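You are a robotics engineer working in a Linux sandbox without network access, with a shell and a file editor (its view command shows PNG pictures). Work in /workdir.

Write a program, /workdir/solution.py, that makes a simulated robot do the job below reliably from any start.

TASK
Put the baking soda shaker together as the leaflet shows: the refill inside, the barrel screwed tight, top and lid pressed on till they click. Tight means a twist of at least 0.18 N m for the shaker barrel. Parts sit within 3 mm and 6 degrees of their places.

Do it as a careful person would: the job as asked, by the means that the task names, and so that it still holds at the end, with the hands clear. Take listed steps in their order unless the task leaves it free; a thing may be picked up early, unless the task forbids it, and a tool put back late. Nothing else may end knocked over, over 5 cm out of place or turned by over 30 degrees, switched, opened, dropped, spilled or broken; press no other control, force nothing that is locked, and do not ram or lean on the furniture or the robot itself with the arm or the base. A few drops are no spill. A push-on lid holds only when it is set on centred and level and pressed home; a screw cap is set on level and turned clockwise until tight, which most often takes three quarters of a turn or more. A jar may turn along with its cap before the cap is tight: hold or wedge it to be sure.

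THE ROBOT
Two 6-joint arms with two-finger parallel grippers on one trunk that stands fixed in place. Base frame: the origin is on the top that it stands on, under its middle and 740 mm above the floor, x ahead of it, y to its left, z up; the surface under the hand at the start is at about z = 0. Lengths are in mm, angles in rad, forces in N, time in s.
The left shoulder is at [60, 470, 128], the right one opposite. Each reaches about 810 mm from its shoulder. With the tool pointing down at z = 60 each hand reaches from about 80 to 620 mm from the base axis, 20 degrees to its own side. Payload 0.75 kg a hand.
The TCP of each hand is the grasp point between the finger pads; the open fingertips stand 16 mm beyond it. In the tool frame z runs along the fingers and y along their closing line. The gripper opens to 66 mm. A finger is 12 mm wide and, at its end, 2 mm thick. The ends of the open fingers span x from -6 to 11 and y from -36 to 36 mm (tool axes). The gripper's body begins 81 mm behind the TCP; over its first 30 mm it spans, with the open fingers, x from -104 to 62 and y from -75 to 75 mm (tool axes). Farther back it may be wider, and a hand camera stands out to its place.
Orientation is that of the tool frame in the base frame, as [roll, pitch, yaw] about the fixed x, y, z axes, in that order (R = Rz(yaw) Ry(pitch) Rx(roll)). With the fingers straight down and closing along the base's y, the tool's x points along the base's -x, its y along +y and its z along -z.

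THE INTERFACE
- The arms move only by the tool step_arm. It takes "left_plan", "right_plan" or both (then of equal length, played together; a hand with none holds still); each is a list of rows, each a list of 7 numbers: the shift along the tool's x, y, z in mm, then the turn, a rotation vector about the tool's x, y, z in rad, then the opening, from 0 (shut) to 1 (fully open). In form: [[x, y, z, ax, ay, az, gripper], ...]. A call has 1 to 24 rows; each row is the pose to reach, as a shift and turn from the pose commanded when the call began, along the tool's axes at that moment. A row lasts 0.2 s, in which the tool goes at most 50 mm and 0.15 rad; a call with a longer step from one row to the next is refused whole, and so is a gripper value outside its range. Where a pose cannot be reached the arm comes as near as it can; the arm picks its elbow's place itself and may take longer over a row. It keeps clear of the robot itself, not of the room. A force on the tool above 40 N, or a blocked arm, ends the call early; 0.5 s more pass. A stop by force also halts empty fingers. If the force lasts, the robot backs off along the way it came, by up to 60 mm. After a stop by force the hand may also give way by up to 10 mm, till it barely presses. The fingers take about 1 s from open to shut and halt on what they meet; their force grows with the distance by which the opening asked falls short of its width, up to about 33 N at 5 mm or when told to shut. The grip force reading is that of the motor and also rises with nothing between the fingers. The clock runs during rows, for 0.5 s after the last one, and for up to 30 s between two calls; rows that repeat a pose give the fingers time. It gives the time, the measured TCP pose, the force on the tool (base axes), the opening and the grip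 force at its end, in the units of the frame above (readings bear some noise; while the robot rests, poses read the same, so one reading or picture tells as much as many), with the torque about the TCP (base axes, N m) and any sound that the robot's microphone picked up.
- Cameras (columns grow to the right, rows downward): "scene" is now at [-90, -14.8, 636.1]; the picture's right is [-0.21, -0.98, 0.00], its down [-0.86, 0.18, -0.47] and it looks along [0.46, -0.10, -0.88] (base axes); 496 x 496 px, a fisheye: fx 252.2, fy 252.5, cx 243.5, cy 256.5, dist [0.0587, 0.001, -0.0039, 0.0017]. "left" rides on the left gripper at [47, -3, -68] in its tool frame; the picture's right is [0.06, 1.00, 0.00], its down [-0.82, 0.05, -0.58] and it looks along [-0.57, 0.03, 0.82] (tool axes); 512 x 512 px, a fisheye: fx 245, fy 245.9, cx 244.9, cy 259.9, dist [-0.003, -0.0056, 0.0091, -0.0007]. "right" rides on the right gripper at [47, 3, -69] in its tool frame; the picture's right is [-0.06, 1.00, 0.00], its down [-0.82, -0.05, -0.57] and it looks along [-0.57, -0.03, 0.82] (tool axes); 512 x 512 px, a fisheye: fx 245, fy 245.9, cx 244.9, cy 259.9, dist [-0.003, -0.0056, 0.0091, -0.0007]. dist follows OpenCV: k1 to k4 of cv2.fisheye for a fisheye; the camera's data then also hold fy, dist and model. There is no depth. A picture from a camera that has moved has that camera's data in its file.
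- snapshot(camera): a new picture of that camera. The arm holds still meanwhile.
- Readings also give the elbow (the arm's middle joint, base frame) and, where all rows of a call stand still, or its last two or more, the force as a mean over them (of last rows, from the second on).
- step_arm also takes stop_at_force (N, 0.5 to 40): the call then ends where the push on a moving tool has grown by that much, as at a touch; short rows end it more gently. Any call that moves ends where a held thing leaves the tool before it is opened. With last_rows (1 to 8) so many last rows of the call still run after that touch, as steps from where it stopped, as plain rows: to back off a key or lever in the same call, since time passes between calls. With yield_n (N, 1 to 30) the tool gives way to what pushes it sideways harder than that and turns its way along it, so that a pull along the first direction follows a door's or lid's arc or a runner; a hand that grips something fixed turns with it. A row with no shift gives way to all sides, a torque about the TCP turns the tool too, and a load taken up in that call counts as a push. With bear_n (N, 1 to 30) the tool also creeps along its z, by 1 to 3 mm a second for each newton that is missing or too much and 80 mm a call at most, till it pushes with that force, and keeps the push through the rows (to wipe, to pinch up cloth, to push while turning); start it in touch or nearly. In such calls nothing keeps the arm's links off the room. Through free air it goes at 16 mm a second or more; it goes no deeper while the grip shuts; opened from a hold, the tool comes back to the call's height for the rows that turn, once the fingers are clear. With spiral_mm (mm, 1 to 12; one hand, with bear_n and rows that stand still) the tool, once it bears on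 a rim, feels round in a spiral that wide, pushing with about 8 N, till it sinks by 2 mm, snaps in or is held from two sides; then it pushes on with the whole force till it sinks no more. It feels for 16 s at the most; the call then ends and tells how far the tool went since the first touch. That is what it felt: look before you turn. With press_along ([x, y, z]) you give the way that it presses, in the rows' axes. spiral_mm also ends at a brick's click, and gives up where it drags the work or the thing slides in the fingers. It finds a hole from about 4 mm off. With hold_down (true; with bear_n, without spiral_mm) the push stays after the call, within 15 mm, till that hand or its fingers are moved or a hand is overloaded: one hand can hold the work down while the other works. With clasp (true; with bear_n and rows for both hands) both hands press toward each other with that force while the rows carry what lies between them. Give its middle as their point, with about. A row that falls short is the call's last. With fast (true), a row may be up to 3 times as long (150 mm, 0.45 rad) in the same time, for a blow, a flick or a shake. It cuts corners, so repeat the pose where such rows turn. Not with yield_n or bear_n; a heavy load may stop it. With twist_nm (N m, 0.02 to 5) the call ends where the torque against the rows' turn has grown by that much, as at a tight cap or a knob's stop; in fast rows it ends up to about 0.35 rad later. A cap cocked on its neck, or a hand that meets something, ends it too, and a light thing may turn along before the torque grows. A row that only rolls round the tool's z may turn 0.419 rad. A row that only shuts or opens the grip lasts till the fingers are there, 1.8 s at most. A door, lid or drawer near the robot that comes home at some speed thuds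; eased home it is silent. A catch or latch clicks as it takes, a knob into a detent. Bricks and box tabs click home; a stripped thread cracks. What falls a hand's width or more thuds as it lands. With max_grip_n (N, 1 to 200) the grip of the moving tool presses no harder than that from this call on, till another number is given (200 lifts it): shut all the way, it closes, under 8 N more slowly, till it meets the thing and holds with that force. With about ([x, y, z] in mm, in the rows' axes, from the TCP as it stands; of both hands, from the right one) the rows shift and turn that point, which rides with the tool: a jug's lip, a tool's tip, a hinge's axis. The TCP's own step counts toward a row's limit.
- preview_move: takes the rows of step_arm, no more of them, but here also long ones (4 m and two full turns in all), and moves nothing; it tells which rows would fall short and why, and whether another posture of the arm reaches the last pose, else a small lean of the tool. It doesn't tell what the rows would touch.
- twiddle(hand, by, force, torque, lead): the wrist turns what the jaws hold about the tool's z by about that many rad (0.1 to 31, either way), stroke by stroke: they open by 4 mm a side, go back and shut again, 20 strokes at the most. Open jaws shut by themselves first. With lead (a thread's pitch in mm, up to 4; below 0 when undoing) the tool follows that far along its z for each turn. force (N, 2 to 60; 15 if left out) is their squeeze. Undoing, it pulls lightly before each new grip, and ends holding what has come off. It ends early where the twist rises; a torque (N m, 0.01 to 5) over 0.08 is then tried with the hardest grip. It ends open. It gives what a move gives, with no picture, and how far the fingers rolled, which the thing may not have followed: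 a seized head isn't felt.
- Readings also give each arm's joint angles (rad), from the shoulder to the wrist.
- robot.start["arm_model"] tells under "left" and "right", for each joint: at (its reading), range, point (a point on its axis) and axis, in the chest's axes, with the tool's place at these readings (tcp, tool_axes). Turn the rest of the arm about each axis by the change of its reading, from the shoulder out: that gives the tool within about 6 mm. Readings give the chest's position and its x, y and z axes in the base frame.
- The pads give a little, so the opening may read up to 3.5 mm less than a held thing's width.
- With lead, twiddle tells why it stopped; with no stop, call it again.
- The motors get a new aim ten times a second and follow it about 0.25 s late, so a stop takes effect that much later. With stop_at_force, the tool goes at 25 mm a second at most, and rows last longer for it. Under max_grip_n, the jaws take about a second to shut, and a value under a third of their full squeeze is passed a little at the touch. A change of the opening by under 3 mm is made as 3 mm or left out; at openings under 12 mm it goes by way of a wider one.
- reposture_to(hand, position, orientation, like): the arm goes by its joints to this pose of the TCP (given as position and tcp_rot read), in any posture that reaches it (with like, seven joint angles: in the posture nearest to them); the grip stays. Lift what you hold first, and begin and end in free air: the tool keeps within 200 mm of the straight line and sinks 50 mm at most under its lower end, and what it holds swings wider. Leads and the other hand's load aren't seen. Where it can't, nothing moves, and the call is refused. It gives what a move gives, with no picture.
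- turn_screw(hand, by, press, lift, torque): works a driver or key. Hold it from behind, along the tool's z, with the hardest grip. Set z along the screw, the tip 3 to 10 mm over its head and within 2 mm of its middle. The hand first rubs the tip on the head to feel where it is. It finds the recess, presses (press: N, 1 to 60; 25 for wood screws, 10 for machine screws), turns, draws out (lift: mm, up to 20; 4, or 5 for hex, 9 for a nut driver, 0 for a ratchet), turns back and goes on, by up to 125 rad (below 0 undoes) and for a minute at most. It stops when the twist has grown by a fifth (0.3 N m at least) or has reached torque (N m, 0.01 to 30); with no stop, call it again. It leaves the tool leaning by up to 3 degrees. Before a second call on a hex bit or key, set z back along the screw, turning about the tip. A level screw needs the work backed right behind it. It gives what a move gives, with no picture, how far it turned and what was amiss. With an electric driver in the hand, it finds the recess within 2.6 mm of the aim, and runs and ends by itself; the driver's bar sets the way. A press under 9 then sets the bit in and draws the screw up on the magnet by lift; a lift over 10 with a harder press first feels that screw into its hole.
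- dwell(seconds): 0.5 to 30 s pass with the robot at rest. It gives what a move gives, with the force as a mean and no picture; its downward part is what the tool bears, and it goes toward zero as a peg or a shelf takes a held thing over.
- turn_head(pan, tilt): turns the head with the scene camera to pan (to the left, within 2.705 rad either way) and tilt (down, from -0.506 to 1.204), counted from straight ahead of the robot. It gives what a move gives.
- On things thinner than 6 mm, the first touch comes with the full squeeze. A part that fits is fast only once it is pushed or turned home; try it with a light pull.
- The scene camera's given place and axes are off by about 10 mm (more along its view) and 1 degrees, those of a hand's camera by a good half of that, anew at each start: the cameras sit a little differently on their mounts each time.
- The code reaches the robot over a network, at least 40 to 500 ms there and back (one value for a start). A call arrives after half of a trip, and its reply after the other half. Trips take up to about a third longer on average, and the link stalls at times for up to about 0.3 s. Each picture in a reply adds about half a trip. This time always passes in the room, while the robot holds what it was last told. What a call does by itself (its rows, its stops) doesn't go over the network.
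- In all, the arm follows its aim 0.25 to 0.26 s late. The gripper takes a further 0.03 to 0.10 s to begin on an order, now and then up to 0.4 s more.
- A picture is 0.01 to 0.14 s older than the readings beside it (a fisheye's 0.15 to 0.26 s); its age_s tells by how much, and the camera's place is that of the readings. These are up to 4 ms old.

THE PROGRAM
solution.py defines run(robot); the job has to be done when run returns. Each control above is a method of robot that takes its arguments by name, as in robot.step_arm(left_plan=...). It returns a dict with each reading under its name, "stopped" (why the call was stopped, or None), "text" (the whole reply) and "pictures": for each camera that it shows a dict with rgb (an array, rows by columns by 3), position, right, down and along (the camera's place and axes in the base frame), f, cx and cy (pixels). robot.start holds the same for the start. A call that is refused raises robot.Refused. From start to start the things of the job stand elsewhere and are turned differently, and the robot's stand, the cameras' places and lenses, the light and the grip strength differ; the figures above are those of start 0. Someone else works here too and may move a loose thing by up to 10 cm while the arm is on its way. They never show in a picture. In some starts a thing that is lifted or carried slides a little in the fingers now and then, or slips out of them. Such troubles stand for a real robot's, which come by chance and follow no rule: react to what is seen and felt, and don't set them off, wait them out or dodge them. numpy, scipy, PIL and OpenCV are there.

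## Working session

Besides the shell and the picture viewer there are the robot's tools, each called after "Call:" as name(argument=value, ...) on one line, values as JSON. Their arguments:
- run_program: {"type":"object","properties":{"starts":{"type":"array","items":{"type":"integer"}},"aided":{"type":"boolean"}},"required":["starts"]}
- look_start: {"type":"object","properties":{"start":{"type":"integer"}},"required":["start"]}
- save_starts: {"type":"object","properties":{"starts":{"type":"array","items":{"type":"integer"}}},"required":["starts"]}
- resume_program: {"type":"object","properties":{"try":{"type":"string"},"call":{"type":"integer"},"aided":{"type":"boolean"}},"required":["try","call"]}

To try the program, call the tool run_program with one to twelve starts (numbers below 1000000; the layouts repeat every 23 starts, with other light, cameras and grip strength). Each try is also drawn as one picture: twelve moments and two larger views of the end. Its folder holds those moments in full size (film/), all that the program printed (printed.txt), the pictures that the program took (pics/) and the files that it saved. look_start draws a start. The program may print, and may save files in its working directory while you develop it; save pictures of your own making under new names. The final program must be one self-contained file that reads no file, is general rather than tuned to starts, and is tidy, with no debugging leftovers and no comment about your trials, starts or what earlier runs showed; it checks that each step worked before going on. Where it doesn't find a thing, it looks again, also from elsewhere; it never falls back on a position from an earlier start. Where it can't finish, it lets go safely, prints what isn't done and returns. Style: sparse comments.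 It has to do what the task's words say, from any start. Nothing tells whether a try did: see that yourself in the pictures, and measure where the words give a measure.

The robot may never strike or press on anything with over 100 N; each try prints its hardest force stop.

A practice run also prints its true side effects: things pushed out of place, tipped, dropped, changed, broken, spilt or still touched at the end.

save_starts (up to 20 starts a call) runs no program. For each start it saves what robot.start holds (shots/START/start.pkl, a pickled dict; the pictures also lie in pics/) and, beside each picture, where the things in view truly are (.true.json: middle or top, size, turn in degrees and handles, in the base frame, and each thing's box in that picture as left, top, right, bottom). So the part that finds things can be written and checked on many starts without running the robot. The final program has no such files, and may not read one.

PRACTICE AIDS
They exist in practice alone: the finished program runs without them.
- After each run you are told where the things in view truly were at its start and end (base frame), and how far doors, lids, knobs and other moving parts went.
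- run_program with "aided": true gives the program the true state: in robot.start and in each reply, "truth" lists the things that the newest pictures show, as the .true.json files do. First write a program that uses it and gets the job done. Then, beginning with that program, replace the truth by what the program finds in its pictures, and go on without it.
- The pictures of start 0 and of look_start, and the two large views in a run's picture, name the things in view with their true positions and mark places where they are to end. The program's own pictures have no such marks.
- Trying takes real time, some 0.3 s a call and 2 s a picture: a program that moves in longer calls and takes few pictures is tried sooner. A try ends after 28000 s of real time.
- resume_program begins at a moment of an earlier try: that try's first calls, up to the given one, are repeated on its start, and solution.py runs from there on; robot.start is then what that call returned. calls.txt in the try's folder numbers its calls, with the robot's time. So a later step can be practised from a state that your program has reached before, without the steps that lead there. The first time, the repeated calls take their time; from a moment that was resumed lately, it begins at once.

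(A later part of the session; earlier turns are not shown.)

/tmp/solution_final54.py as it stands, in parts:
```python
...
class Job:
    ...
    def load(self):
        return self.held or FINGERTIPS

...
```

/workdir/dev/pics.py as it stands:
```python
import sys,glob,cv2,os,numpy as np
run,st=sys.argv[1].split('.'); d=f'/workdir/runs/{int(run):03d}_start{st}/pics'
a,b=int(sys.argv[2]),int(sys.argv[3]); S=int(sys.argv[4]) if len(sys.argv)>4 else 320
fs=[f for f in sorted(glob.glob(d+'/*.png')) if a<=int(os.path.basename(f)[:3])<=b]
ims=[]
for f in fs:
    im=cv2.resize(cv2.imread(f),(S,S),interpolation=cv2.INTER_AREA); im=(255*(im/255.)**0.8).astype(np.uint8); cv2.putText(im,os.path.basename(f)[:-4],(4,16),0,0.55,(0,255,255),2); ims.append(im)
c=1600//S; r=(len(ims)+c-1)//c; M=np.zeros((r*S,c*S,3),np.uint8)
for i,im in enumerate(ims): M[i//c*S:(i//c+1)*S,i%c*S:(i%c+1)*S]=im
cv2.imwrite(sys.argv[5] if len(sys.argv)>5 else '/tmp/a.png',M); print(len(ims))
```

Call:
run_program(starts=[1139,1140,1141,1142,1143,1144,1145,1146,1147,1148,1149,1150])

```text
start 1139: the program ran to its end; ended at 590 s after 454 calls; force stops 0; side effects: none; picture: runs/056_start1139/film.png
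truly, at the start (base frame, mm): shaker cup middle [314.0, 41.0, 38.0], turned 176.0 degrees; baking soda refill middle [96.0, 162.0, 21.0], turned 86.0 degrees; shaker seal middle [326.0, 458.0, 13.0], turned 78.0 degrees; grip band middle [154.0, -15.0, 21.0], turned -137.0 degrees; lump sieve middle [306.0, -46.0, 17.0], turned 32.0 degrees; shaker barrel middle [207.0, 360.0, 38.0], turned 176.0 degrees; sprinkler top middle [283.0, -257.0, 25.0], turned -124.0 degrees; shaker lid middle [169.0, -108.0, 15.0], turned -140.0 degrees; shaker board middle [370.0, 80.0, 5.0], turned -90.0 degrees; shaker leaflet middle [677.0, 80.0, 133.0], turned -90.0 degrees
truly, at the end (base frame, mm): shaker cup middle [290.0, 2.0, 38.0], turned 157.0 degrees; baking soda refill middle [290.0, 2.0, 55.0], turned 135.0 degrees; shaker seal middle [290.0, 2.0, 53.0], turned 106.0 degrees; grip band middle [289.0, 1.0, 84.0], turned -174.0 degrees; lump sieve middle [290.0, 2.0, 115.0], turned -67.0 degrees; shaker barrel middle [290.0, 2.0, 86.0], turned -129.0 degrees; sprinkler top middle [290.0, 2.0, 119.0], turned 152.0 degrees; shaker lid middle [290.0, 2.0, 133.0], turned 4.0 degrees

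start 1140: the program ran to its end; ended at 727 s after 479 calls; force stops 0; side effects: none; picture: runs/056_start1140/film.png
truly, at the start (base frame, mm): shaker cup middle [137.0, 156.0, 34.0], turned 2.0 degrees; baking soda refill middle [215.0, 370.0, 50.0], turned -179.0 degrees; shaker seal middle [251.0, 240.0, 13.0], turned 112.0 degrees; grip band middle [112.0, 55.0, 14.0], turned 138.0 degrees; lump sieve middle [156.0, -179.0, 14.0], turned 80.0 degrees; shaker barrel middle [150.0, 260.0, 35.0], turned 169.0 degrees; sprinkler top middle [211.0, -293.0, 25.0], turned 142.0 degrees; shaker lid middle [299.0, -3.0, 15.0], turned -142.0 degrees; shaker board middle [370.0, 30.0, 5.0], turned -90.0 degrees; shaker leaflet middle [677.0, 30.0, 133.0], turned -90.0 degrees
truly, at the end (base frame, mm): shaker cup middle [244.0, -3.0, 38.0], turned 105.0 degrees; shaker seal middle [244.0, -2.0, 53.0], turned 178.0 degrees; grip band middle [244.0, -2.0, 84.0], turned -5.0 degrees; shaker barrel middle [244.0, -3.0, 86.0], turned 2.0 degrees; sprinkler top middle [244.0, -3.0, 119.0], turned 63.0 degrees; shaker lid middle [244.0, -3.0, 133.0], turned -50.0 degrees

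start 1141: the program ran to its end; ended at 698 s after 423 calls; force stops 0; side effects: none; picture: runs/056_start1141/film.png
truly, at the start (base frame, mm): shaker cup middle [140.0, -233.0, 34.0], turned 19.0 degrees; baking soda refill middle [303.0, 105.0, 50.0], turned 51.0 degrees; shaker seal middle [306.0, 300.0, 13.0], turned 27.0 degrees; grip band middle [275.0, -363.0, 23.0], turned -64.0 degrees; lump sieve middle [190.0, 50.0, 17.0], turned 137.0 degrees; shaker barrel middle [150.0, 143.0, 35.0], turned -4.0 degrees; sprinkler top middle [249.0, -243.0, 25.0], turned -105.0 degrees; shaker lid middle [252.0, -104.0, 15.0], turned -154.0 degrees; shaker board middle [370.0, 30.0, 5.0], turned -90.0 degrees; shaker leaflet middle [680.0, 47.0, 133.0], turned -90.0 degrees
truly, at the end (base frame, mm): shaker cup middle [211.0, 13.0, 38.0], turned 88.0 degrees; shaker seal middle [212.0, 14.0, 53.0], turned 92.0 degrees; grip band middle [211.0, 13.0, 84.0], turned -121.0 degrees; lump sieve middle [211.0, 13.0, 115.0], turned -84.0 degrees; shaker barrel middle [211.0, 13.0, 86.0], turned 27.0 degrees; sprinkler top middle [211.0, 13.0, 119.0], turned 176.0 degrees; shaker lid middle [211.0, 13.0, 133.0], turned 148.0 degrees

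start 1142: the program ran to its end; ended at 556 s after 423 calls; force stops 0; side effects: none; picture: runs/056_start1142/film.png
truly, at the start (base frame, mm): shaker cup middle [224.0, -26.0, 38.0], turned -8.0 degrees; baking soda refill middle [164.0, 124.0, 50.0], turned 166.0 degrees; shaker seal middle [233.0, 221.0, 13.0], turned 3.0 degrees; grip band middle [129.0, -95.0, 19.0], turned -116.0 degrees; lump sieve middle [289.0, 81.0, 17.0], turned -63.0 degrees; shaker barrel middle [117.0, 48.0, 29.0], turned -89.0 degrees; sprinkler top middle [303.0, -375.0, 25.0], turned 165.0 degrees; shaker lid middle [185.0, -312.0, 15.0], turned -66.0 degrees; shaker board middle [356.0, 8.0, 5.0], turned -91.0 degrees; shaker leaflet middle [677.0, 30.0, 133.0], turned -90.0 degrees
truly, at the end (base frame, mm): shaker cup middle [226.0, -4.0, 38.0], turned -56.0 degrees; shaker seal middle [226.0, -3.0, 53.0], turned 42.0 degrees; grip band middle [226.0, -4.0, 84.0], turned 73.0 degrees; lump sieve middle [225.0, -4.0, 115.0], turned 25.0 degrees; shaker barrel middle [226.0, -4.0, 86.0], turned -109.0 degrees; sprinkler top middle [226.0, -4.0, 119.0], turned 111.0 degrees; shaker lid middle [226.0, -4.0, 133.0], turned -150.0 degrees

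start 1143: the program ran to its end; ended at 756 s after 439 calls; force stops 0; side effects: none; picture: runs/056_start1143/film.png
truly, at the start (base frame, mm): shaker cup middle [220.0, -106.0, 38.0], turned 123.0 degrees; baking soda refill middle [318.0, -165.0, 50.0], turned 141.0 degrees; shaker seal middle [239.0, 242.0, 13.0], turned -96.0 degrees; grip band middle [230.0, -200.0, 23.0], turned -90.0 degrees; lump sieve middle [20.0, -143.0, 8.0], turned 169.0 degrees; shaker barrel middle [152.0, 153.0, 36.0], turned -51.0 degrees; sprinkler top middle [263.0, -291.0, 25.0], turned 75.0 degrees; shaker lid middle [177.0, 45.0, 15.0], turned 154.0 degrees; shaker board middle [370.0, -70.0, 5.0], turned -90.0 degrees
truly, at the end (base frame, mm): shaker cup middle [214.0, -1.0, 38.0], turned 110.0 degrees; shaker seal middle [214.0, -1.0, 53.0], turned -36.0 degrees; grip band middle [214.0, -1.0, 84.0], turned -176.0 degrees; shaker barrel middle [214.0, -1.0, 86.0], turned -40.0 degrees; sprinkler top middle [214.0, -1.0, 119.0], turned 1.0 degrees; shaker lid middle [214.0, -1.0, 133.0], turned -53.0 degrees

start 1144: the program ran to its end; ended at 395 s after 293 calls; force stops 0; side effects: sh seal is still touched; picture: runs/056_start1144/film.png
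truly, at the start (base frame, mm): shaker cup middle [297.0, 128.0, 38.0], turned -170.0 degrees; baking soda refill middle [201.0, 96.0, 50.0], turned 71.0 degrees; shaker seal middle [207.0, 324.0, 13.0], turned 52.0 degrees; grip band middle [218.0, -153.0, 23.0], turned -114.0 degrees; lump sieve middle [40.0, -102.0, 8.0], turned -148.0 degrees; shaker barrel middle [311.0, 405.0, 38.0], turned 20.0 degrees; sprinkler top middle [293.0, -356.0, 25.0], turned 36.0 degrees; shaker lid middle [139.0, -66.0, 12.0], turned -157.0 degrees; shaker board middle [358.0, 10.0, 5.0], turned -90.0 degrees; shaker leaflet middle [677.0, 30.0, 133.0], turned -90.0 degrees
truly, at the end (base frame, mm): shaker cup middle [262.0, -3.0, 38.0], turned -178.0 degrees; baking soda refill middle [262.0, -3.0, 55.0], turned -178.0 degrees; shaker seal middle [298.0, 458.0, 224.0], turned 104.0 degrees; grip band middle [218.0, -153.0, 23.0], turned -114.0 degrees; lump sieve middle [40.0, -102.0, 8.0], turned -148.0 degrees; shaker barrel middle [311.0, 405.0, 38.0], turned 20.0 degrees; sprinkler top middle [293.0, -356.0, 25.0], turned 36.0 degrees; shaker lid middle [139.0, -66.0, 12.0], turned -157.0 degrees
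Stopped: the seal or the cup is nowhere to be seen. Not done: seal, barrel, band, sieve, top, lid.

start 1145: the program ran to its end; ended at 587 s after 419 calls; force stops 0; side effects: none; picture: runs/056_start1145/film.png
truly, at the start (base frame, mm): shaker cup middle [222.0, 163.0, 38.0], turned 91.0 degrees; baking soda refill middle [168.0, 19.0, 50.0], turned 116.0 degrees; shaker seal middle [313.0, 143.0, 13.0], turned 119.0 degrees; grip band middle [284.0, -58.0, 23.0], turned 113.0 degrees; lump sieve middle [302.0, -148.0, 17.0], turned 133.0 degrees; shaker barrel middle [146.0, 246.0, 36.0], turned -86.0 degrees; sprinkler top middle [304.0, -329.0, 25.0], turned -77.0 degrees; shaker lid middle [53.0, -125.0, 6.0], turned 11.0 degrees; shaker board middle [360.0, 38.0, 5.0], turned -91.0 degrees; shaker leaflet middle [677.0, 30.0, 133.0], turned -90.0 degrees
truly, at the end (base frame, mm): shaker cup middle [268.0, 1.0, 38.0], turned 113.0 degrees; baking soda refill middle [269.0, 2.0, 55.0], turned -136.0 degrees; shaker seal middle [269.0, 2.0, 53.0], turned -155.0 degrees; grip band middle [268.0, 0.0, 84.0], turned 20.0 degrees; lump sieve middle [269.0, 0.0, 115.0], turned 58.0 degrees; shaker barrel middle [268.0, 1.0, 86.0], turned -59.0 degrees; sprinkler top middle [268.0, 1.0, 119.0], turned -143.0 degrees; shaker lid middle [268.0, 1.0, 133.0], turned -58.0 degrees

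start 1146: the program ran to its end; ended at 715 s after 438 calls; force stops 0; side effects: none; picture: runs/056_start1146/film.png
truly, at the start (base frame, mm): shaker cup middle [254.0, 125.0, 38.0], turned 15.0 degrees; baking soda refill middle [256.0, 251.0, 50.0], turned 135.0 degrees; shaker seal middle [306.0, 396.0, 13.0], turned -92.0 degrees; grip band middle [280.0, 0.0, 23.0], turned -22.0 degrees; lump sieve middle [197.0, -228.0, 17.0], turned 31.0 degrees; shaker barrel middle [218.0, 374.0, 38.0], turned -32.0 degrees; sprinkler top middle [298.0, -173.0, 25.0], turned 11.0 degrees; shaker lid middle [109.0, 76.0, 6.0], turned -167.0 degrees; shaker board middle [357.0, 84.0, 5.0], turned -92.0 degrees; shaker leaflet middle [677.0, 80.0, 133.0], turned -90.0 degrees
truly, at the end (base frame, mm): shaker cup middle [224.0, -7.0, 38.0], turned 1.0 degrees; shaker seal middle [224.0, -6.0, 53.0], turned -26.0 degrees; grip band middle [224.0, -7.0, 84.0], turned 85.0 degrees; shaker barrel middle [224.0, -7.0, 86.0], turned 21.0 degrees; sprinkler top middle [224.0, -7.0, 119.0], turned -74.0 degrees; shaker lid middle [224.0, -7.0, 133.0], turned -167.0 degrees

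start 1147: the program ran to its end; ended at 604 s after 462 calls; force stops 0; side effects: none; picture: runs/056_start1147/film.png
truly, at the start (base frame, mm): shaker cup middle [172.0, 140.0, 38.0], turned 76.0 degrees; baking soda refill middle [89.0, 265.0, 21.0], turned 85.0 degrees; shaker seal middle [311.0, 191.0, 13.0], turned 84.0 degrees; grip band middle [250.0, 27.0, 23.0], turned -111.0 degrees; lump sieve middle [309.0, -159.0, 17.0], turned -78.0 degrees; shaker barrel middle [254.0, 344.0, 38.0], turned -141.0 degrees; sprinkler top middle [285.0, -310.0, 25.0], turned 76.0 degrees; shaker lid middle [158.0, 55.0, 13.0], turned 174.0 degrees; shaker board middle [370.0, 30.0, 5.0], turned -90.0 degrees; shaker leaflet middle [677.0, 30.0, 133.0], turned -90.0 degrees
truly, at the end (base frame, mm): shaker cup middle [287.0, -2.0, 38.0], turned 8.0 degrees; shaker seal middle [287.0, 0.0, 53.0], turned 164.0 degrees; grip band middle [287.0, -2.0, 84.0], turned -2.0 degrees; shaker barrel middle [287.0, -2.0, 86.0], turned -80.0 degrees; sprinkler top middle [287.0, -2.0, 119.0], turned 1.0 degrees; shaker lid middle [287.0, -2.0, 133.0], turned -150.0 degrees

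start 1148: the program ran to its end; ended at 615 s after 409 calls; force stops 0; side effects: none; picture: runs/056_start1148/film.png
truly, at the start (base frame, mm): shaker cup middle [153.0, 47.0, 36.0], turned 31.0 degrees; baking soda refill middle [289.0, 354.0, 50.0], turned -165.0 degrees; shaker seal middle [103.0, 169.0, 4.0], turned 29.0 degrees; grip band middle [212.0, -82.0, 23.0], turned -179.0 degrees; lump sieve middle [309.0, 151.0, 17.0], turned -129.0 degrees; shaker barrel middle [257.0, 263.0, 38.0], turned 25.0 degrees; sprinkler top middle [178.0, -212.0, 25.0], turned -10.0 degrees; shaker lid middle [319.0, -199.0, 15.0], turned 97.0 degrees; shaker board middle [370.0, 30.0, 5.0], turned -90.0 degrees; shaker leaflet middle [677.0, 30.0, 133.0], turned -90.0 degrees
truly, at the end (base frame, mm): shaker cup middle [212.0, -5.0, 38.0], turned -117.0 degrees; shaker seal middle [213.0, -5.0, 53.0], turned 74.0 degrees; grip band middle [213.0, -5.0, 84.0], turned 78.0 degrees; lump sieve middle [213.0, -4.0, 115.0], turned -48.0 degrees; shaker barrel middle [212.0, -5.0, 86.0], turned 28.0 degrees; sprinkler top middle [212.0, -5.0, 119.0], turned -108.0 degrees; shaker lid middle [212.0, -5.0, 133.0], turned 20.0 degrees

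start 1149: the program ran to its end; ended at 647 s after 439 calls; force stops 0; side effects: none; picture: runs/056_start1149/film.png
truly, at the start (base frame, mm): shaker cup middle [310.0, -209.0, 38.0], turned -104.0 degrees; baking soda refill middle [15.0, 157.0, 41.0], turned 10.0 degrees; shaker seal middle [269.0, 186.0, 13.0], turned 155.0 degrees; grip band middle [199.0, -343.0, 23.0], turned 97.0 degrees; lump sieve middle [310.0, -110.0, 17.0], turned -161.0 degrees; shaker barrel middle [296.0, 25.0, 38.0], turned -13.0 degrees; sprinkler top middle [145.0, -186.0, 21.0], turned 24.0 degrees; shaker lid middle [147.0, 2.0, 11.0], turned -160.0 degrees; shaker board middle [370.0, -20.0, 5.0], turned -90.0 degrees; shaker leaflet middle [677.0, -20.0, 133.0], turned -90.0 degrees
truly, at the end (base frame, mm): shaker cup middle [215.0, 2.0, 38.0], turned -93.0 degrees; baking soda refill middle [215.0, 2.0, 55.0], turned -159.0 degrees; shaker seal middle [215.0, 2.0, 53.0], turned -128.0 degrees; grip band middle [215.0, 1.0, 84.0], turned 23.0 degrees; lump sieve middle [215.0, 2.0, 115.0], turned 114.0 degrees; shaker barrel middle [215.0, 2.0, 86.0], turned 139.0 degrees; sprinkler top middle [215.0, 2.0, 119.0], turned -12.0 degrees; shaker lid middle [215.0, 2.0, 133.0], turned -178.0 degrees

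start 1150: the program ran to its end; ended at 575 s after 442 calls; force stops 0; side effects: none; picture: runs/056_start1150/film.png
truly, at the start (base frame, mm): shaker cup middle [171.0, 228.0, 38.0], turned 101.0 degrees; baking soda refill middle [218.0, -161.0, 50.0], turned 105.0 degrees; shaker seal middle [297.0, 363.0, 13.0], turned 167.0 degrees; grip band middle [147.0, -49.0, 20.0], turned 49.0 degrees; lump sieve middle [314.0, 83.0, 17.0], turned 38.0 degrees; shaker barrel middle [130.0, 107.0, 29.0], turned -39.0 degrees; sprinkler top middle [225.0, -271.0, 25.0], turned 156.0 degrees; shaker lid middle [142.0, -140.0, 11.0], turned -18.0 degrees
truly, at the end (base frame, mm): shaker cup middle [212.0, 11.0, 38.0], turned 18.0 degrees; baking soda refill middle [213.0, 11.0, 55.0], turned 7.0 degrees; shaker seal middle [212.0, 11.0, 53.0], turned -142.0 degrees; grip band middle [212.0, 10.0, 84.0], turned 13.0 degrees; lump sieve middle [212.0, 11.0, 115.0], turned 126.0 degrees; shaker barrel middle [212.0, 11.0, 86.0], turned -18.0 degrees; sprinkler top middle [212.0, 11.0, 119.0], turned 74.0 degrees; shaker lid middle [212.0, 11.0, 133.0], turned 134.0 degrees
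```

```bash
cd /workdir; ls runs/056_start1144/pics | grep png | tr '\n' ' ' | cut -c400-; python3 dev/pics.py 56.1144 120 215 320
```

```text
.png 095_left.png 097_left.png 099_left.png 101_left.png 106_left.png 111_left.png 114_left.png 116_left.png 127_left.png 130_left.png 133_left.png 136_left.png 138_left.png 142_left.png 147_left.png 150_left.png 153_left.png 155_left.png 157_left.png 164_left.png 166_left.png 168_left.png 170_left.png 186_left.png 189_left.png 192_left.png 198_scene.png 200_scene.png 202_scene.png 205_left.png 212_right.png 214_right.png 219_scene.png 221_scene.png 223_scene.png 227_left.png 234_right.png 236_right.png 241_scene.png 243_scene.png 245_scene.png 249_left.png 255_right.png 258_right.png 263_scene.png 265_scene.png 267_scene.png 271_left.png 277_right.png 280_right.png 285_scene.png 287_scene.png 289_scene.png 293_left.png 299_right.png 301_right.png 307_scene.png 309_scene.png 311_scene.png 315_left.png 321_right.png 
24
```

View /tmp/a.png

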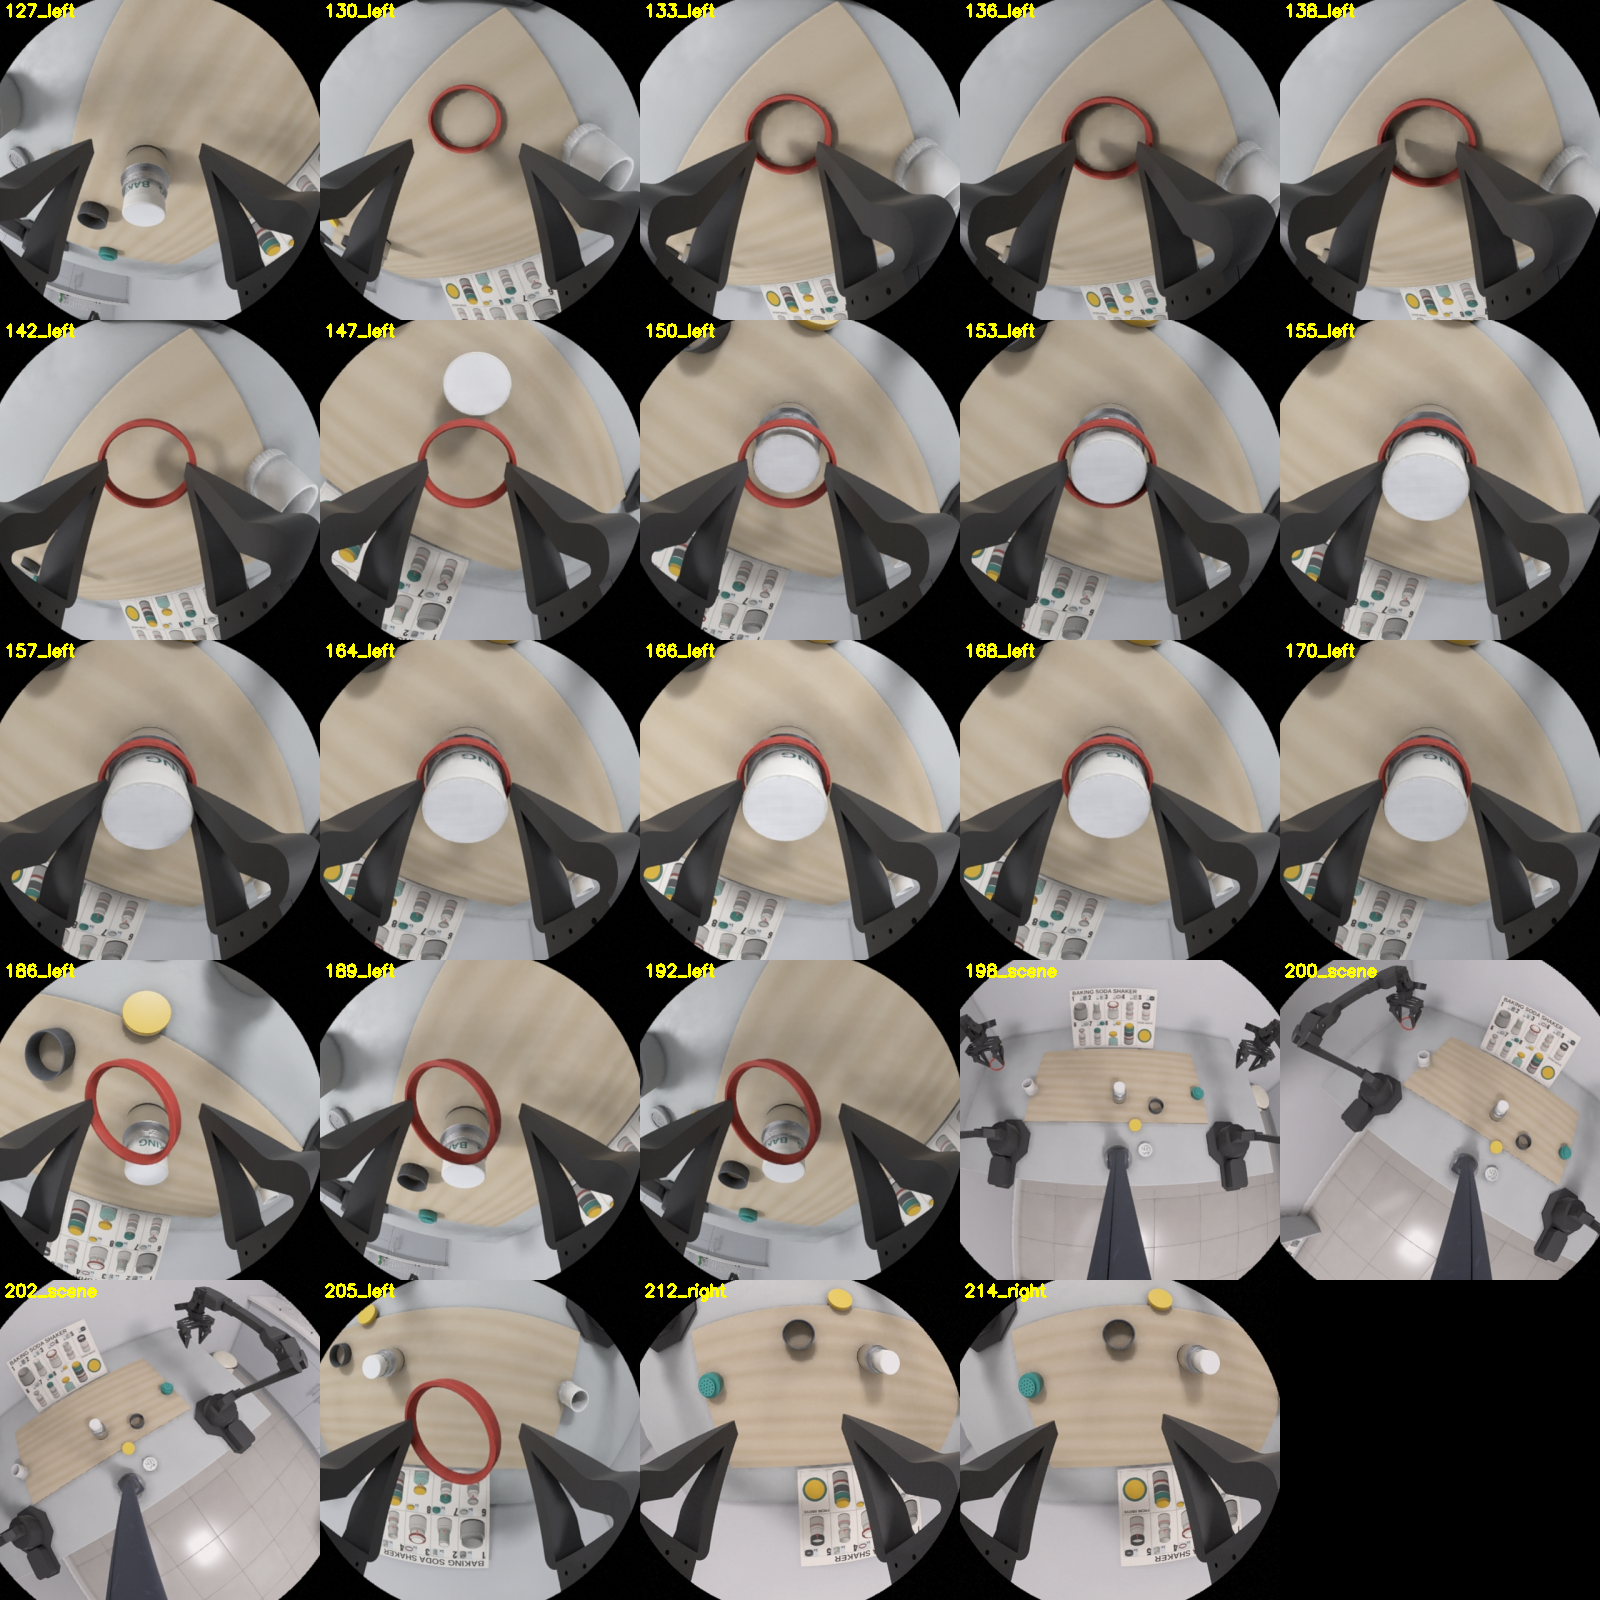

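```bash
cd /workdir && python3 - <<'E'
import cv2,numpy as np,json
ims=[]
for n in (157,164,166,168,170,186):
    im=cv2.imread(f'runs/056_start1144/pics/{n}_left.png')[130:350,130:350]
    im=cv2.resize(im,(550,550),interpolation=cv2.INTER_CUBIC); im=(255*(im/255.)**0.7).astype(np.uint8)
    cv2.putText(im,str(n),(4,16),0,0.55,(0,255,255),2); ims.append(im)
    print(n,json.load(open(f'runs/056_start1144/pics/{n}_left.json'))['position'])
cv2.imwrite('/tmp/a.png',np.vstack([np.hstack(ims[:3]),np.hstack(ims[3:])]))
E
grep -n snapshot runs/056_start1144/calls.txt | sed -n 40,56p | tr '\n' ';'; echo; sed -n 132,176p runs/056_start1144/calls.txt | tr '\n' ';'; cat dev/x87.py; cat dev/probe.py; cat dev/build.py
```

```text
157 [229.1, -29.5, 156.9]
164 [227.9, -28.1, 161.1]
166 [228.6, -28.6, 162.8]
168 [229.2, -30.1, 166.0]
170 [228.1, -28.7, 162.6]
186 [153.2, -54.3, 191.3]
117:117 154.8 s snapshot;121:121 158.7 s snapshot;125:125 165.9 s snapshot;128:128 168.3 s snapshot;130:130 170.0 s snapshot;132:132 171.5 s snapshot;134:134 173.1 s snapshot;140:140 179.4 s snapshot;142:142 180.6 s snapshot;144:144 181.8 s snapshot;146:146 182.9 s snapshot;160:160 201.1 s snapshot;163:163 206.4 s snapshot;166:166 208.8 s snapshot;171:171 215.1 s snapshot;173:173 218.8 s snapshot;175:175 222.5 s snapshot;
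132 171.5 s snapshot;133 173.0 s step_arm;134 173.1 s snapshot;135 174.8 s step_arm;136 176.2 s step_arm;137 177.0 s step_arm;138 178.0 s step_arm;139 179.3 s step_arm;140 179.4 s snapshot;141 180.5 s step_arm;142 180.6 s snapshot;143 181.7 s step_arm;144 181.8 s snapshot;145 182.9 s step_arm;146 182.9 s snapshot;147 184.2 s step_arm;148 185.8 s step_arm;149 187.4 s step_arm;150 189.0 s step_arm;151 190.6 s step_arm;152 192.3 s step_arm;153 193.9 s step_arm;154 195.3 s step_arm;155 196.3 s step_arm;156 197.9 s step_arm;157 198.8 s step_arm;158 200.0 s step_arm;159 201.0 s step_arm;160 201.1 s snapshot;161 205.6 s step_arm;162 206.3 s step_arm;163 206.4 s snapshot;164 208.0 s step_arm;165 208.7 s step_arm;166 208.8 s snapshot;167 212.4 s step_arm;168 213.2 s step_arm;169 213.9 s reposture_to;170 215.0 s turn_head;171 215.1 s snapshot;172 218.8 s turn_head;173 218.8 s snapshot;174 222.4 s turn_head;175 222.5 s snapshot;176 226.6 s step_arm;def run(robot):
    job, todo = RESUME(robot, Job(robot), [])
    job.held = None; job.count = 3
    for arm in job.arms:
        arm.read(robot.start); arm.aim = arm.reading
    job.arm.jump(job.arm.q)
    job.add('seal')
    job.park()
def run(robot):
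    s = robot.start
    print({k: v for k, v in s.items() if k.startswith(('left', 'right', 'time', 'stopped')) and 'elbow' not in k})
    print([l for l in s['text'].split('\n') if not l.startswith(('left', 'right', 'chest', 'head', 'time'))])
    for cam in ('left', 'right', 'scene'):
        r = robot.snapshot(camera=cam)
    print([(t['name'], t['centre'], t['tilt'], t['yaw']) for t in r['truth']])
import sys,glob
final='final' in sys.argv
extra=[a for a in sys.argv[1:] if a.endswith('.py')]
s=''.join(open(f).read() for f in sorted(glob.glob('/workdir/src/*.py')))
if final: s=''.join(l for l in s.splitlines(True) if not l.rstrip().endswith('#dbg'))
else: s+=''.join('\n'+open(f).read() for f in extra)+'\n'+open('/workdir/dev/dbg.py').read()
if 'peek' in sys.argv: s+='_PEEK=True\n'
for a in sys.argv[1:]:
    if ':' in a:
        import pickle
        run,call=a.split(':'); run,_,st=run.partition('.')
        log=pickle.load(open(glob.glob(f'/workdir/runs/{int(run):03d}_start{st or "*"}')[0]+'/log.pkl','rb'))
        e=[e for e in log if e['kind']=='state' and e['call']==int(call)][-1]; print('resume at',e['label'])
        s+=f"_CALL={call}\n_STATE={e['state']!r}\n"
open('/workdir/solution.py','w').write(s); compile(s,'solution.py','exec'); print(len(s.splitlines()),'lines')
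```

View /tmp/a.png

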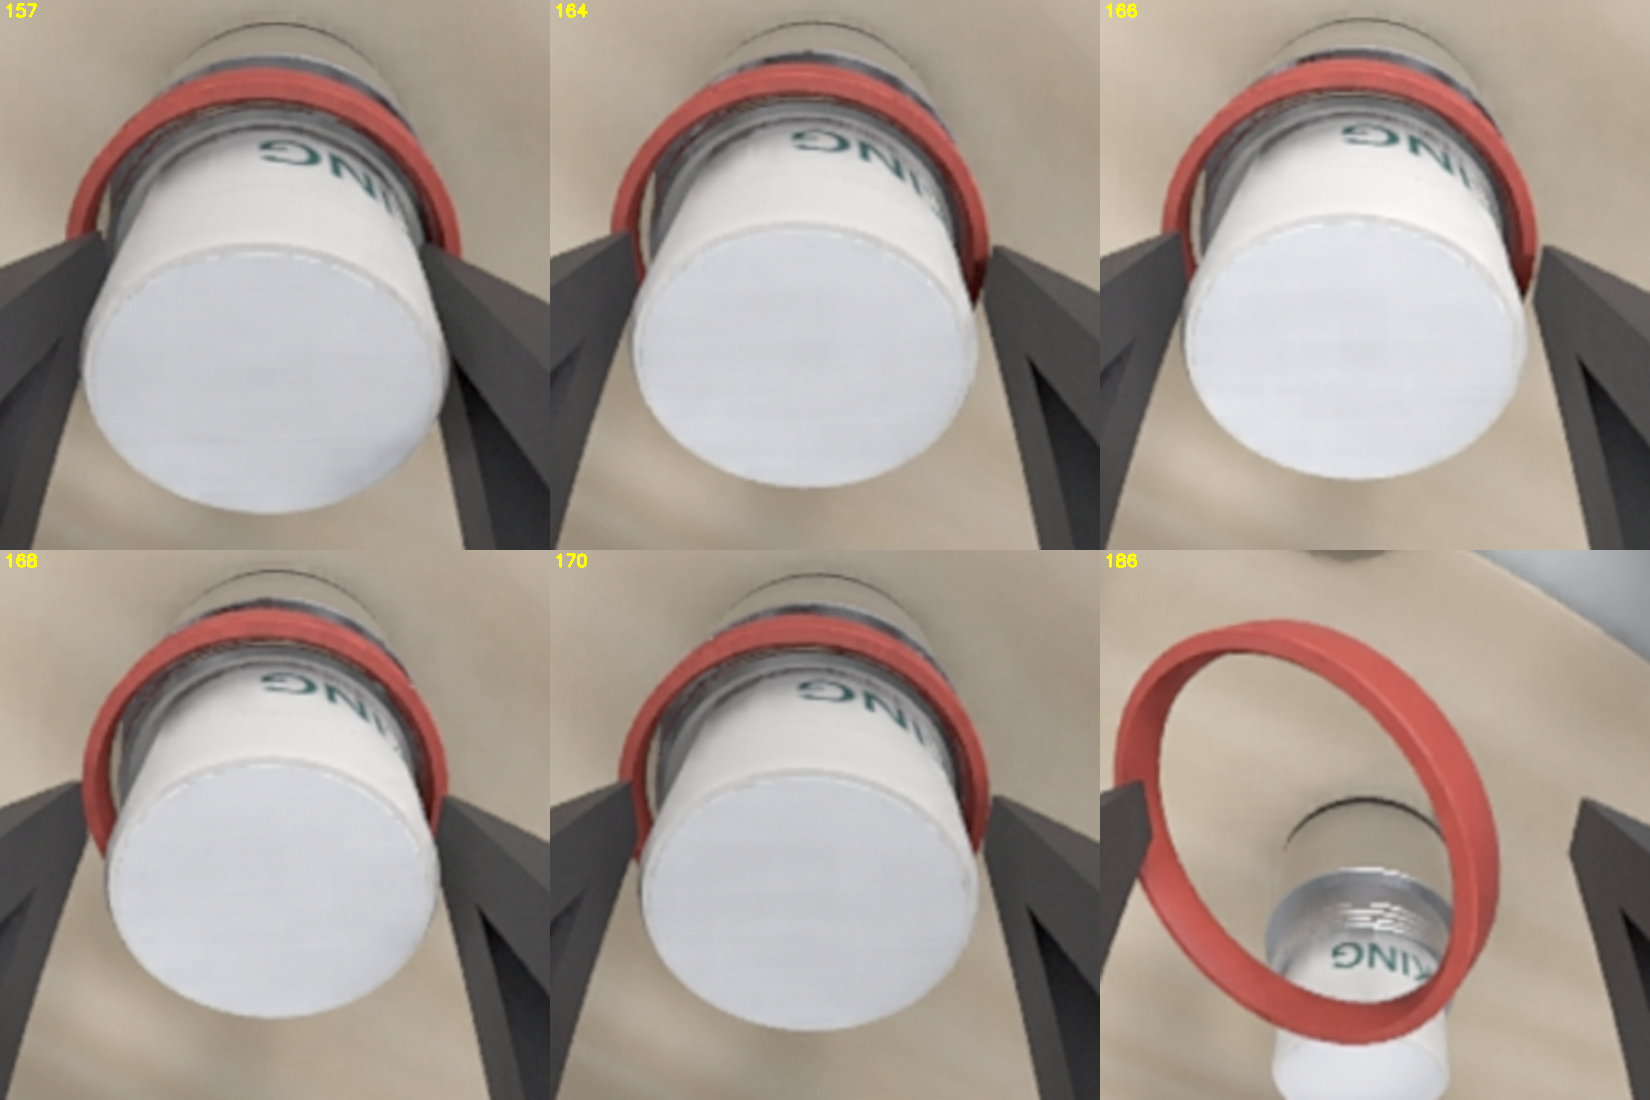

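```bash
cd /workdir && cat dev/dbg.py && for d in runs/04[35]_start* runs/05[23]_start*; do awk -v d=$d '/CHECK seal/{f=1} /CHECK barrel/{f=0} f&&/ press /{p=$5; l=$7} f&&/INSPECT/{printf "%s:%s/%s ", p, l, $8; p=""} END{print d}' $d/say.txt; done
```

```text
import pickle as _pickle, traceback as _tb, time as _time, zlib as _zlib
_LOG = []
_OUT = open('say.txt', 'w')
def TRACE(kind, **k):
    if 'view' in k:
        v = k.pop('view')
        if kind in ('look', 'scene'):
            v.index = sum(1 for e in _LOG if e['kind'] in ('look', 'scene'))
            k['pic'] = dict(png=cv2.imencode('.png', v.rgb)[1], f=v.focal[0], fy=v.focal[1], cx=v.centre[0], cy=v.centre[1], dist=v.dist, position=v.eye, right=v.R[:, 0], down=v.R[:, 1], along=v.R[:, 2])
        k['index'] = getattr(v, 'index', None)
    for key, x in list(k.items()):
        if isinstance(x, (list, tuple)) and x and isinstance(x[0], Body): k[key] = [(b.name, b.foot, b.axis, b.upturned) for b in x]
    _LOG.append(dict(kind=kind, call=_Spy.n, **k))
def SAY(*a):
    with np.printoptions(precision=1, suppress=True, linewidth=200):
        (lambda *x: print(*x, file=_OUT, flush=True))(f'[{_Spy.n} {_Spy.t:.0f}s v{sum(1 for e in _LOG if e["kind"] in ("look", "scene")) - 1}]', *[round(float(x), 2) if isinstance(x, (float, np.floating)) else x for x in a])
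def _plain(x):
    if isinstance(x, (Body, Board, Arm, Job)): return ('OBJ', type(x).__name__, {k: _plain(v) for k, v in x.__dict__.items() if k not in ('robot', 'reply')})
    if isinstance(x, View): return None
    if isinstance(x, dict): return {k: _plain(v) for k, v in x.items()}
    if isinstance(x, list): return [_plain(v) for v in x]
    return x
def _revive(x, robot):
    if isinstance(x, tuple) and len(x) == 3 and isinstance(x[0], str) and x[0] == 'OBJ':
        o = object.__new__(globals()[x[1]]); o.__dict__.update({k: _revive(v, robot) for k, v in x[2].items()})
        if x[1] in ('Arm', 'Job'): o.robot = robot; o.reply = robot.start
        if x[1] == 'Job': o.arm = [a for a in o.arms if a.side == o.arm.side][0]
        return o
    if isinstance(x, dict): return {k: _revive(v, robot) for k, v in x.items()}
    if isinstance(x, list): return [_revive(v, robot) for v in x]
    return x
def CHECK(job, label):
    SAY('CHECK', label)
    _LOG.append(dict(kind='state', call=_Spy.n, label=label, state=_pickle.dumps((_plain(job), dict(_Spy.truth)))))
def PEEK():
    if globals().get('_PEEK'): _Spy.me.snapshot(camera='scene')
    return ''
def RESUME(robot, job, todo):
    _Spy.me = robot
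    if '_STATE' not in globals(): return job, todo
    state, truth = _pickle.loads(_STATE)
    _Spy.truth.update({**truth, **_Spy.truth}); _Spy.n = _CALL
    old = _revive(state, robot)
    for a, b in zip(job.arms, old.arms): b.__dict__.update({**a.__dict__, **b.__dict__})
    old.__dict__.update({**job.__dict__, **old.__dict__})
    return old, ORDER[old.count:]
NAMES={'shaker cup':'cup','baking soda refill':'refill','shaker seal':'seal','grip band':'band','lump sieve':'sieve','shaker barrel':'barrel','sprinkler top':'top','shaker lid':'lid','shaker board':'board','shaker leaflet':'leaflet'}
LONG={b:a for a,b in NAMES.items()}
def TRUE(n):
    t = _Spy.truth.get(LONG[n])
    return f"T({t['centre'][0]:.0f},{t['centre'][1]:.0f},{t['centre'][2]:.0f} t{t['tilt']} y{t['yaw']:.0f})" if t else ''
def REL(n):
    a, b = _Spy.truth.get(LONG[n]), _Spy.truth.get(LONG['cup'])
    return f"R({a['centre'][0]-b['centre'][0]:.0f},{a['centre'][1]-b['centre'][1]:.0f},{a['centre'][2]-b['centre'][2]+29-SHAPES[n].height/2:.1f} t{a['tilt']})" if a and b else ''
class _Spy:
    truth = {}
    n = 0; t = 0
    def __init__(s, robot): s._r = robot; s.start = robot.start; s.Refused = robot.Refused; s._truth(robot.start)
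    def _truth(s, r):
        for t in r.get('truth') or []: s.truth[t['name']] = t
    def __getattr__(s, name):
        f = getattr(s._r, name)
        def call(**k):
            r = f(**k); _Spy.n += 1; _Spy.t = r.get('time_s', _Spy.t); s._truth(r)
            extra = [l for l in r['text'].split('\n') if not l.startswith(('time_s', 'left_', 'right_', 'chest', 'head', 'left joints', 'right joints', 'taken', 'stops so far', 'hardest press'))]
            if extra or r['stopped']: SAY('  <', name, extra or r['stopped'])
            _LOG.append(dict(kind='call', call=_Spy.n, name=name, args=k, reply={a: b for a, b in r.items() if a not in ('pictures', 'text')}))
            return r
        return call
_run = run
def run(robot):
    _Spy.truth.clear(); _LOG.clear(); _Spy.n = 0
    t0 = _time.time(); c0 = _time.process_time()
    try: _run(_Spy(robot))
    except Exception: SAY(_tb.format_exc()); print(_tb.format_exc()[-300:])
    finally:
        _pickle.dump(_LOG, open('log.pkl', 'wb')); print('real', round(_time.time() - t0), 'cpu', round(_time.process_time() - c0))
26:40.45/40.0 runs/043_start100
18:41.03/39.01 runs/043_start101
22:41.04/40.0 runs/043_start102
29:41.44/40.01 runs/043_start103
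29:40.18/40.0 runs/043_start92
26:40.98/40.02 runs/043_start93
29:41.04/39.99 runs/043_start94
32:41.15/44.03 18:40.3/42.0 runs/043_start95
26:41.3/40.02 runs/043_start96
35:50.9/52.01 35:41.93/40.01 runs/043_start97
29:40.84/40.01 runs/043_start98
22:40.93/40.03 runs/043_start99
runs/045_start105
26:40.45/39.51 runs/045_start109
35:41.61/39.49 runs/045_start110
35:51.31/47.5 10:49.91/46.51 18:41.38/40.01 runs/045_start111
26:40.65/40.5 runs/052_start104
22:40.84/40.01 runs/052_start105
26:41.15/41.01 runs/052_start106
22:41.05/40.01 runs/052_start107
29:40.66/40.01 runs/052_start108
26:39.76/40.03 runs/052_start109
26:40.8/40.02 runs/052_start110
26:41.45/40.51 runs/052_start111
26:40.8/40.02 runs/052_start112
35:43.69/46.52 35:50.48/46.0 22:41.15/40.01 runs/052_start113
26:40.93/40.0 runs/052_start114
18:50.55/49.0 22:39.91/40.02 runs/052_start115
35:41.87/40.01 runs/053_start113
22:41.32/40.5 runs/053_start69
35:43.41/39.51 runs/053_start70
26:40.72/40.0 runs/053_start71
26:40.72/40.0 runs/053_start72
26:40.77/40.01 runs/053_start73
35:41.75/40.0 runs/053_start74
22:40.8/41.01 runs/053_start75
26:40.84/40.02 runs/053_start76
26:40.83/41.0 runs/053_start77
22:41.48/39.51 runs/053_start78
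26:40.48/40.02 runs/053_start79
```

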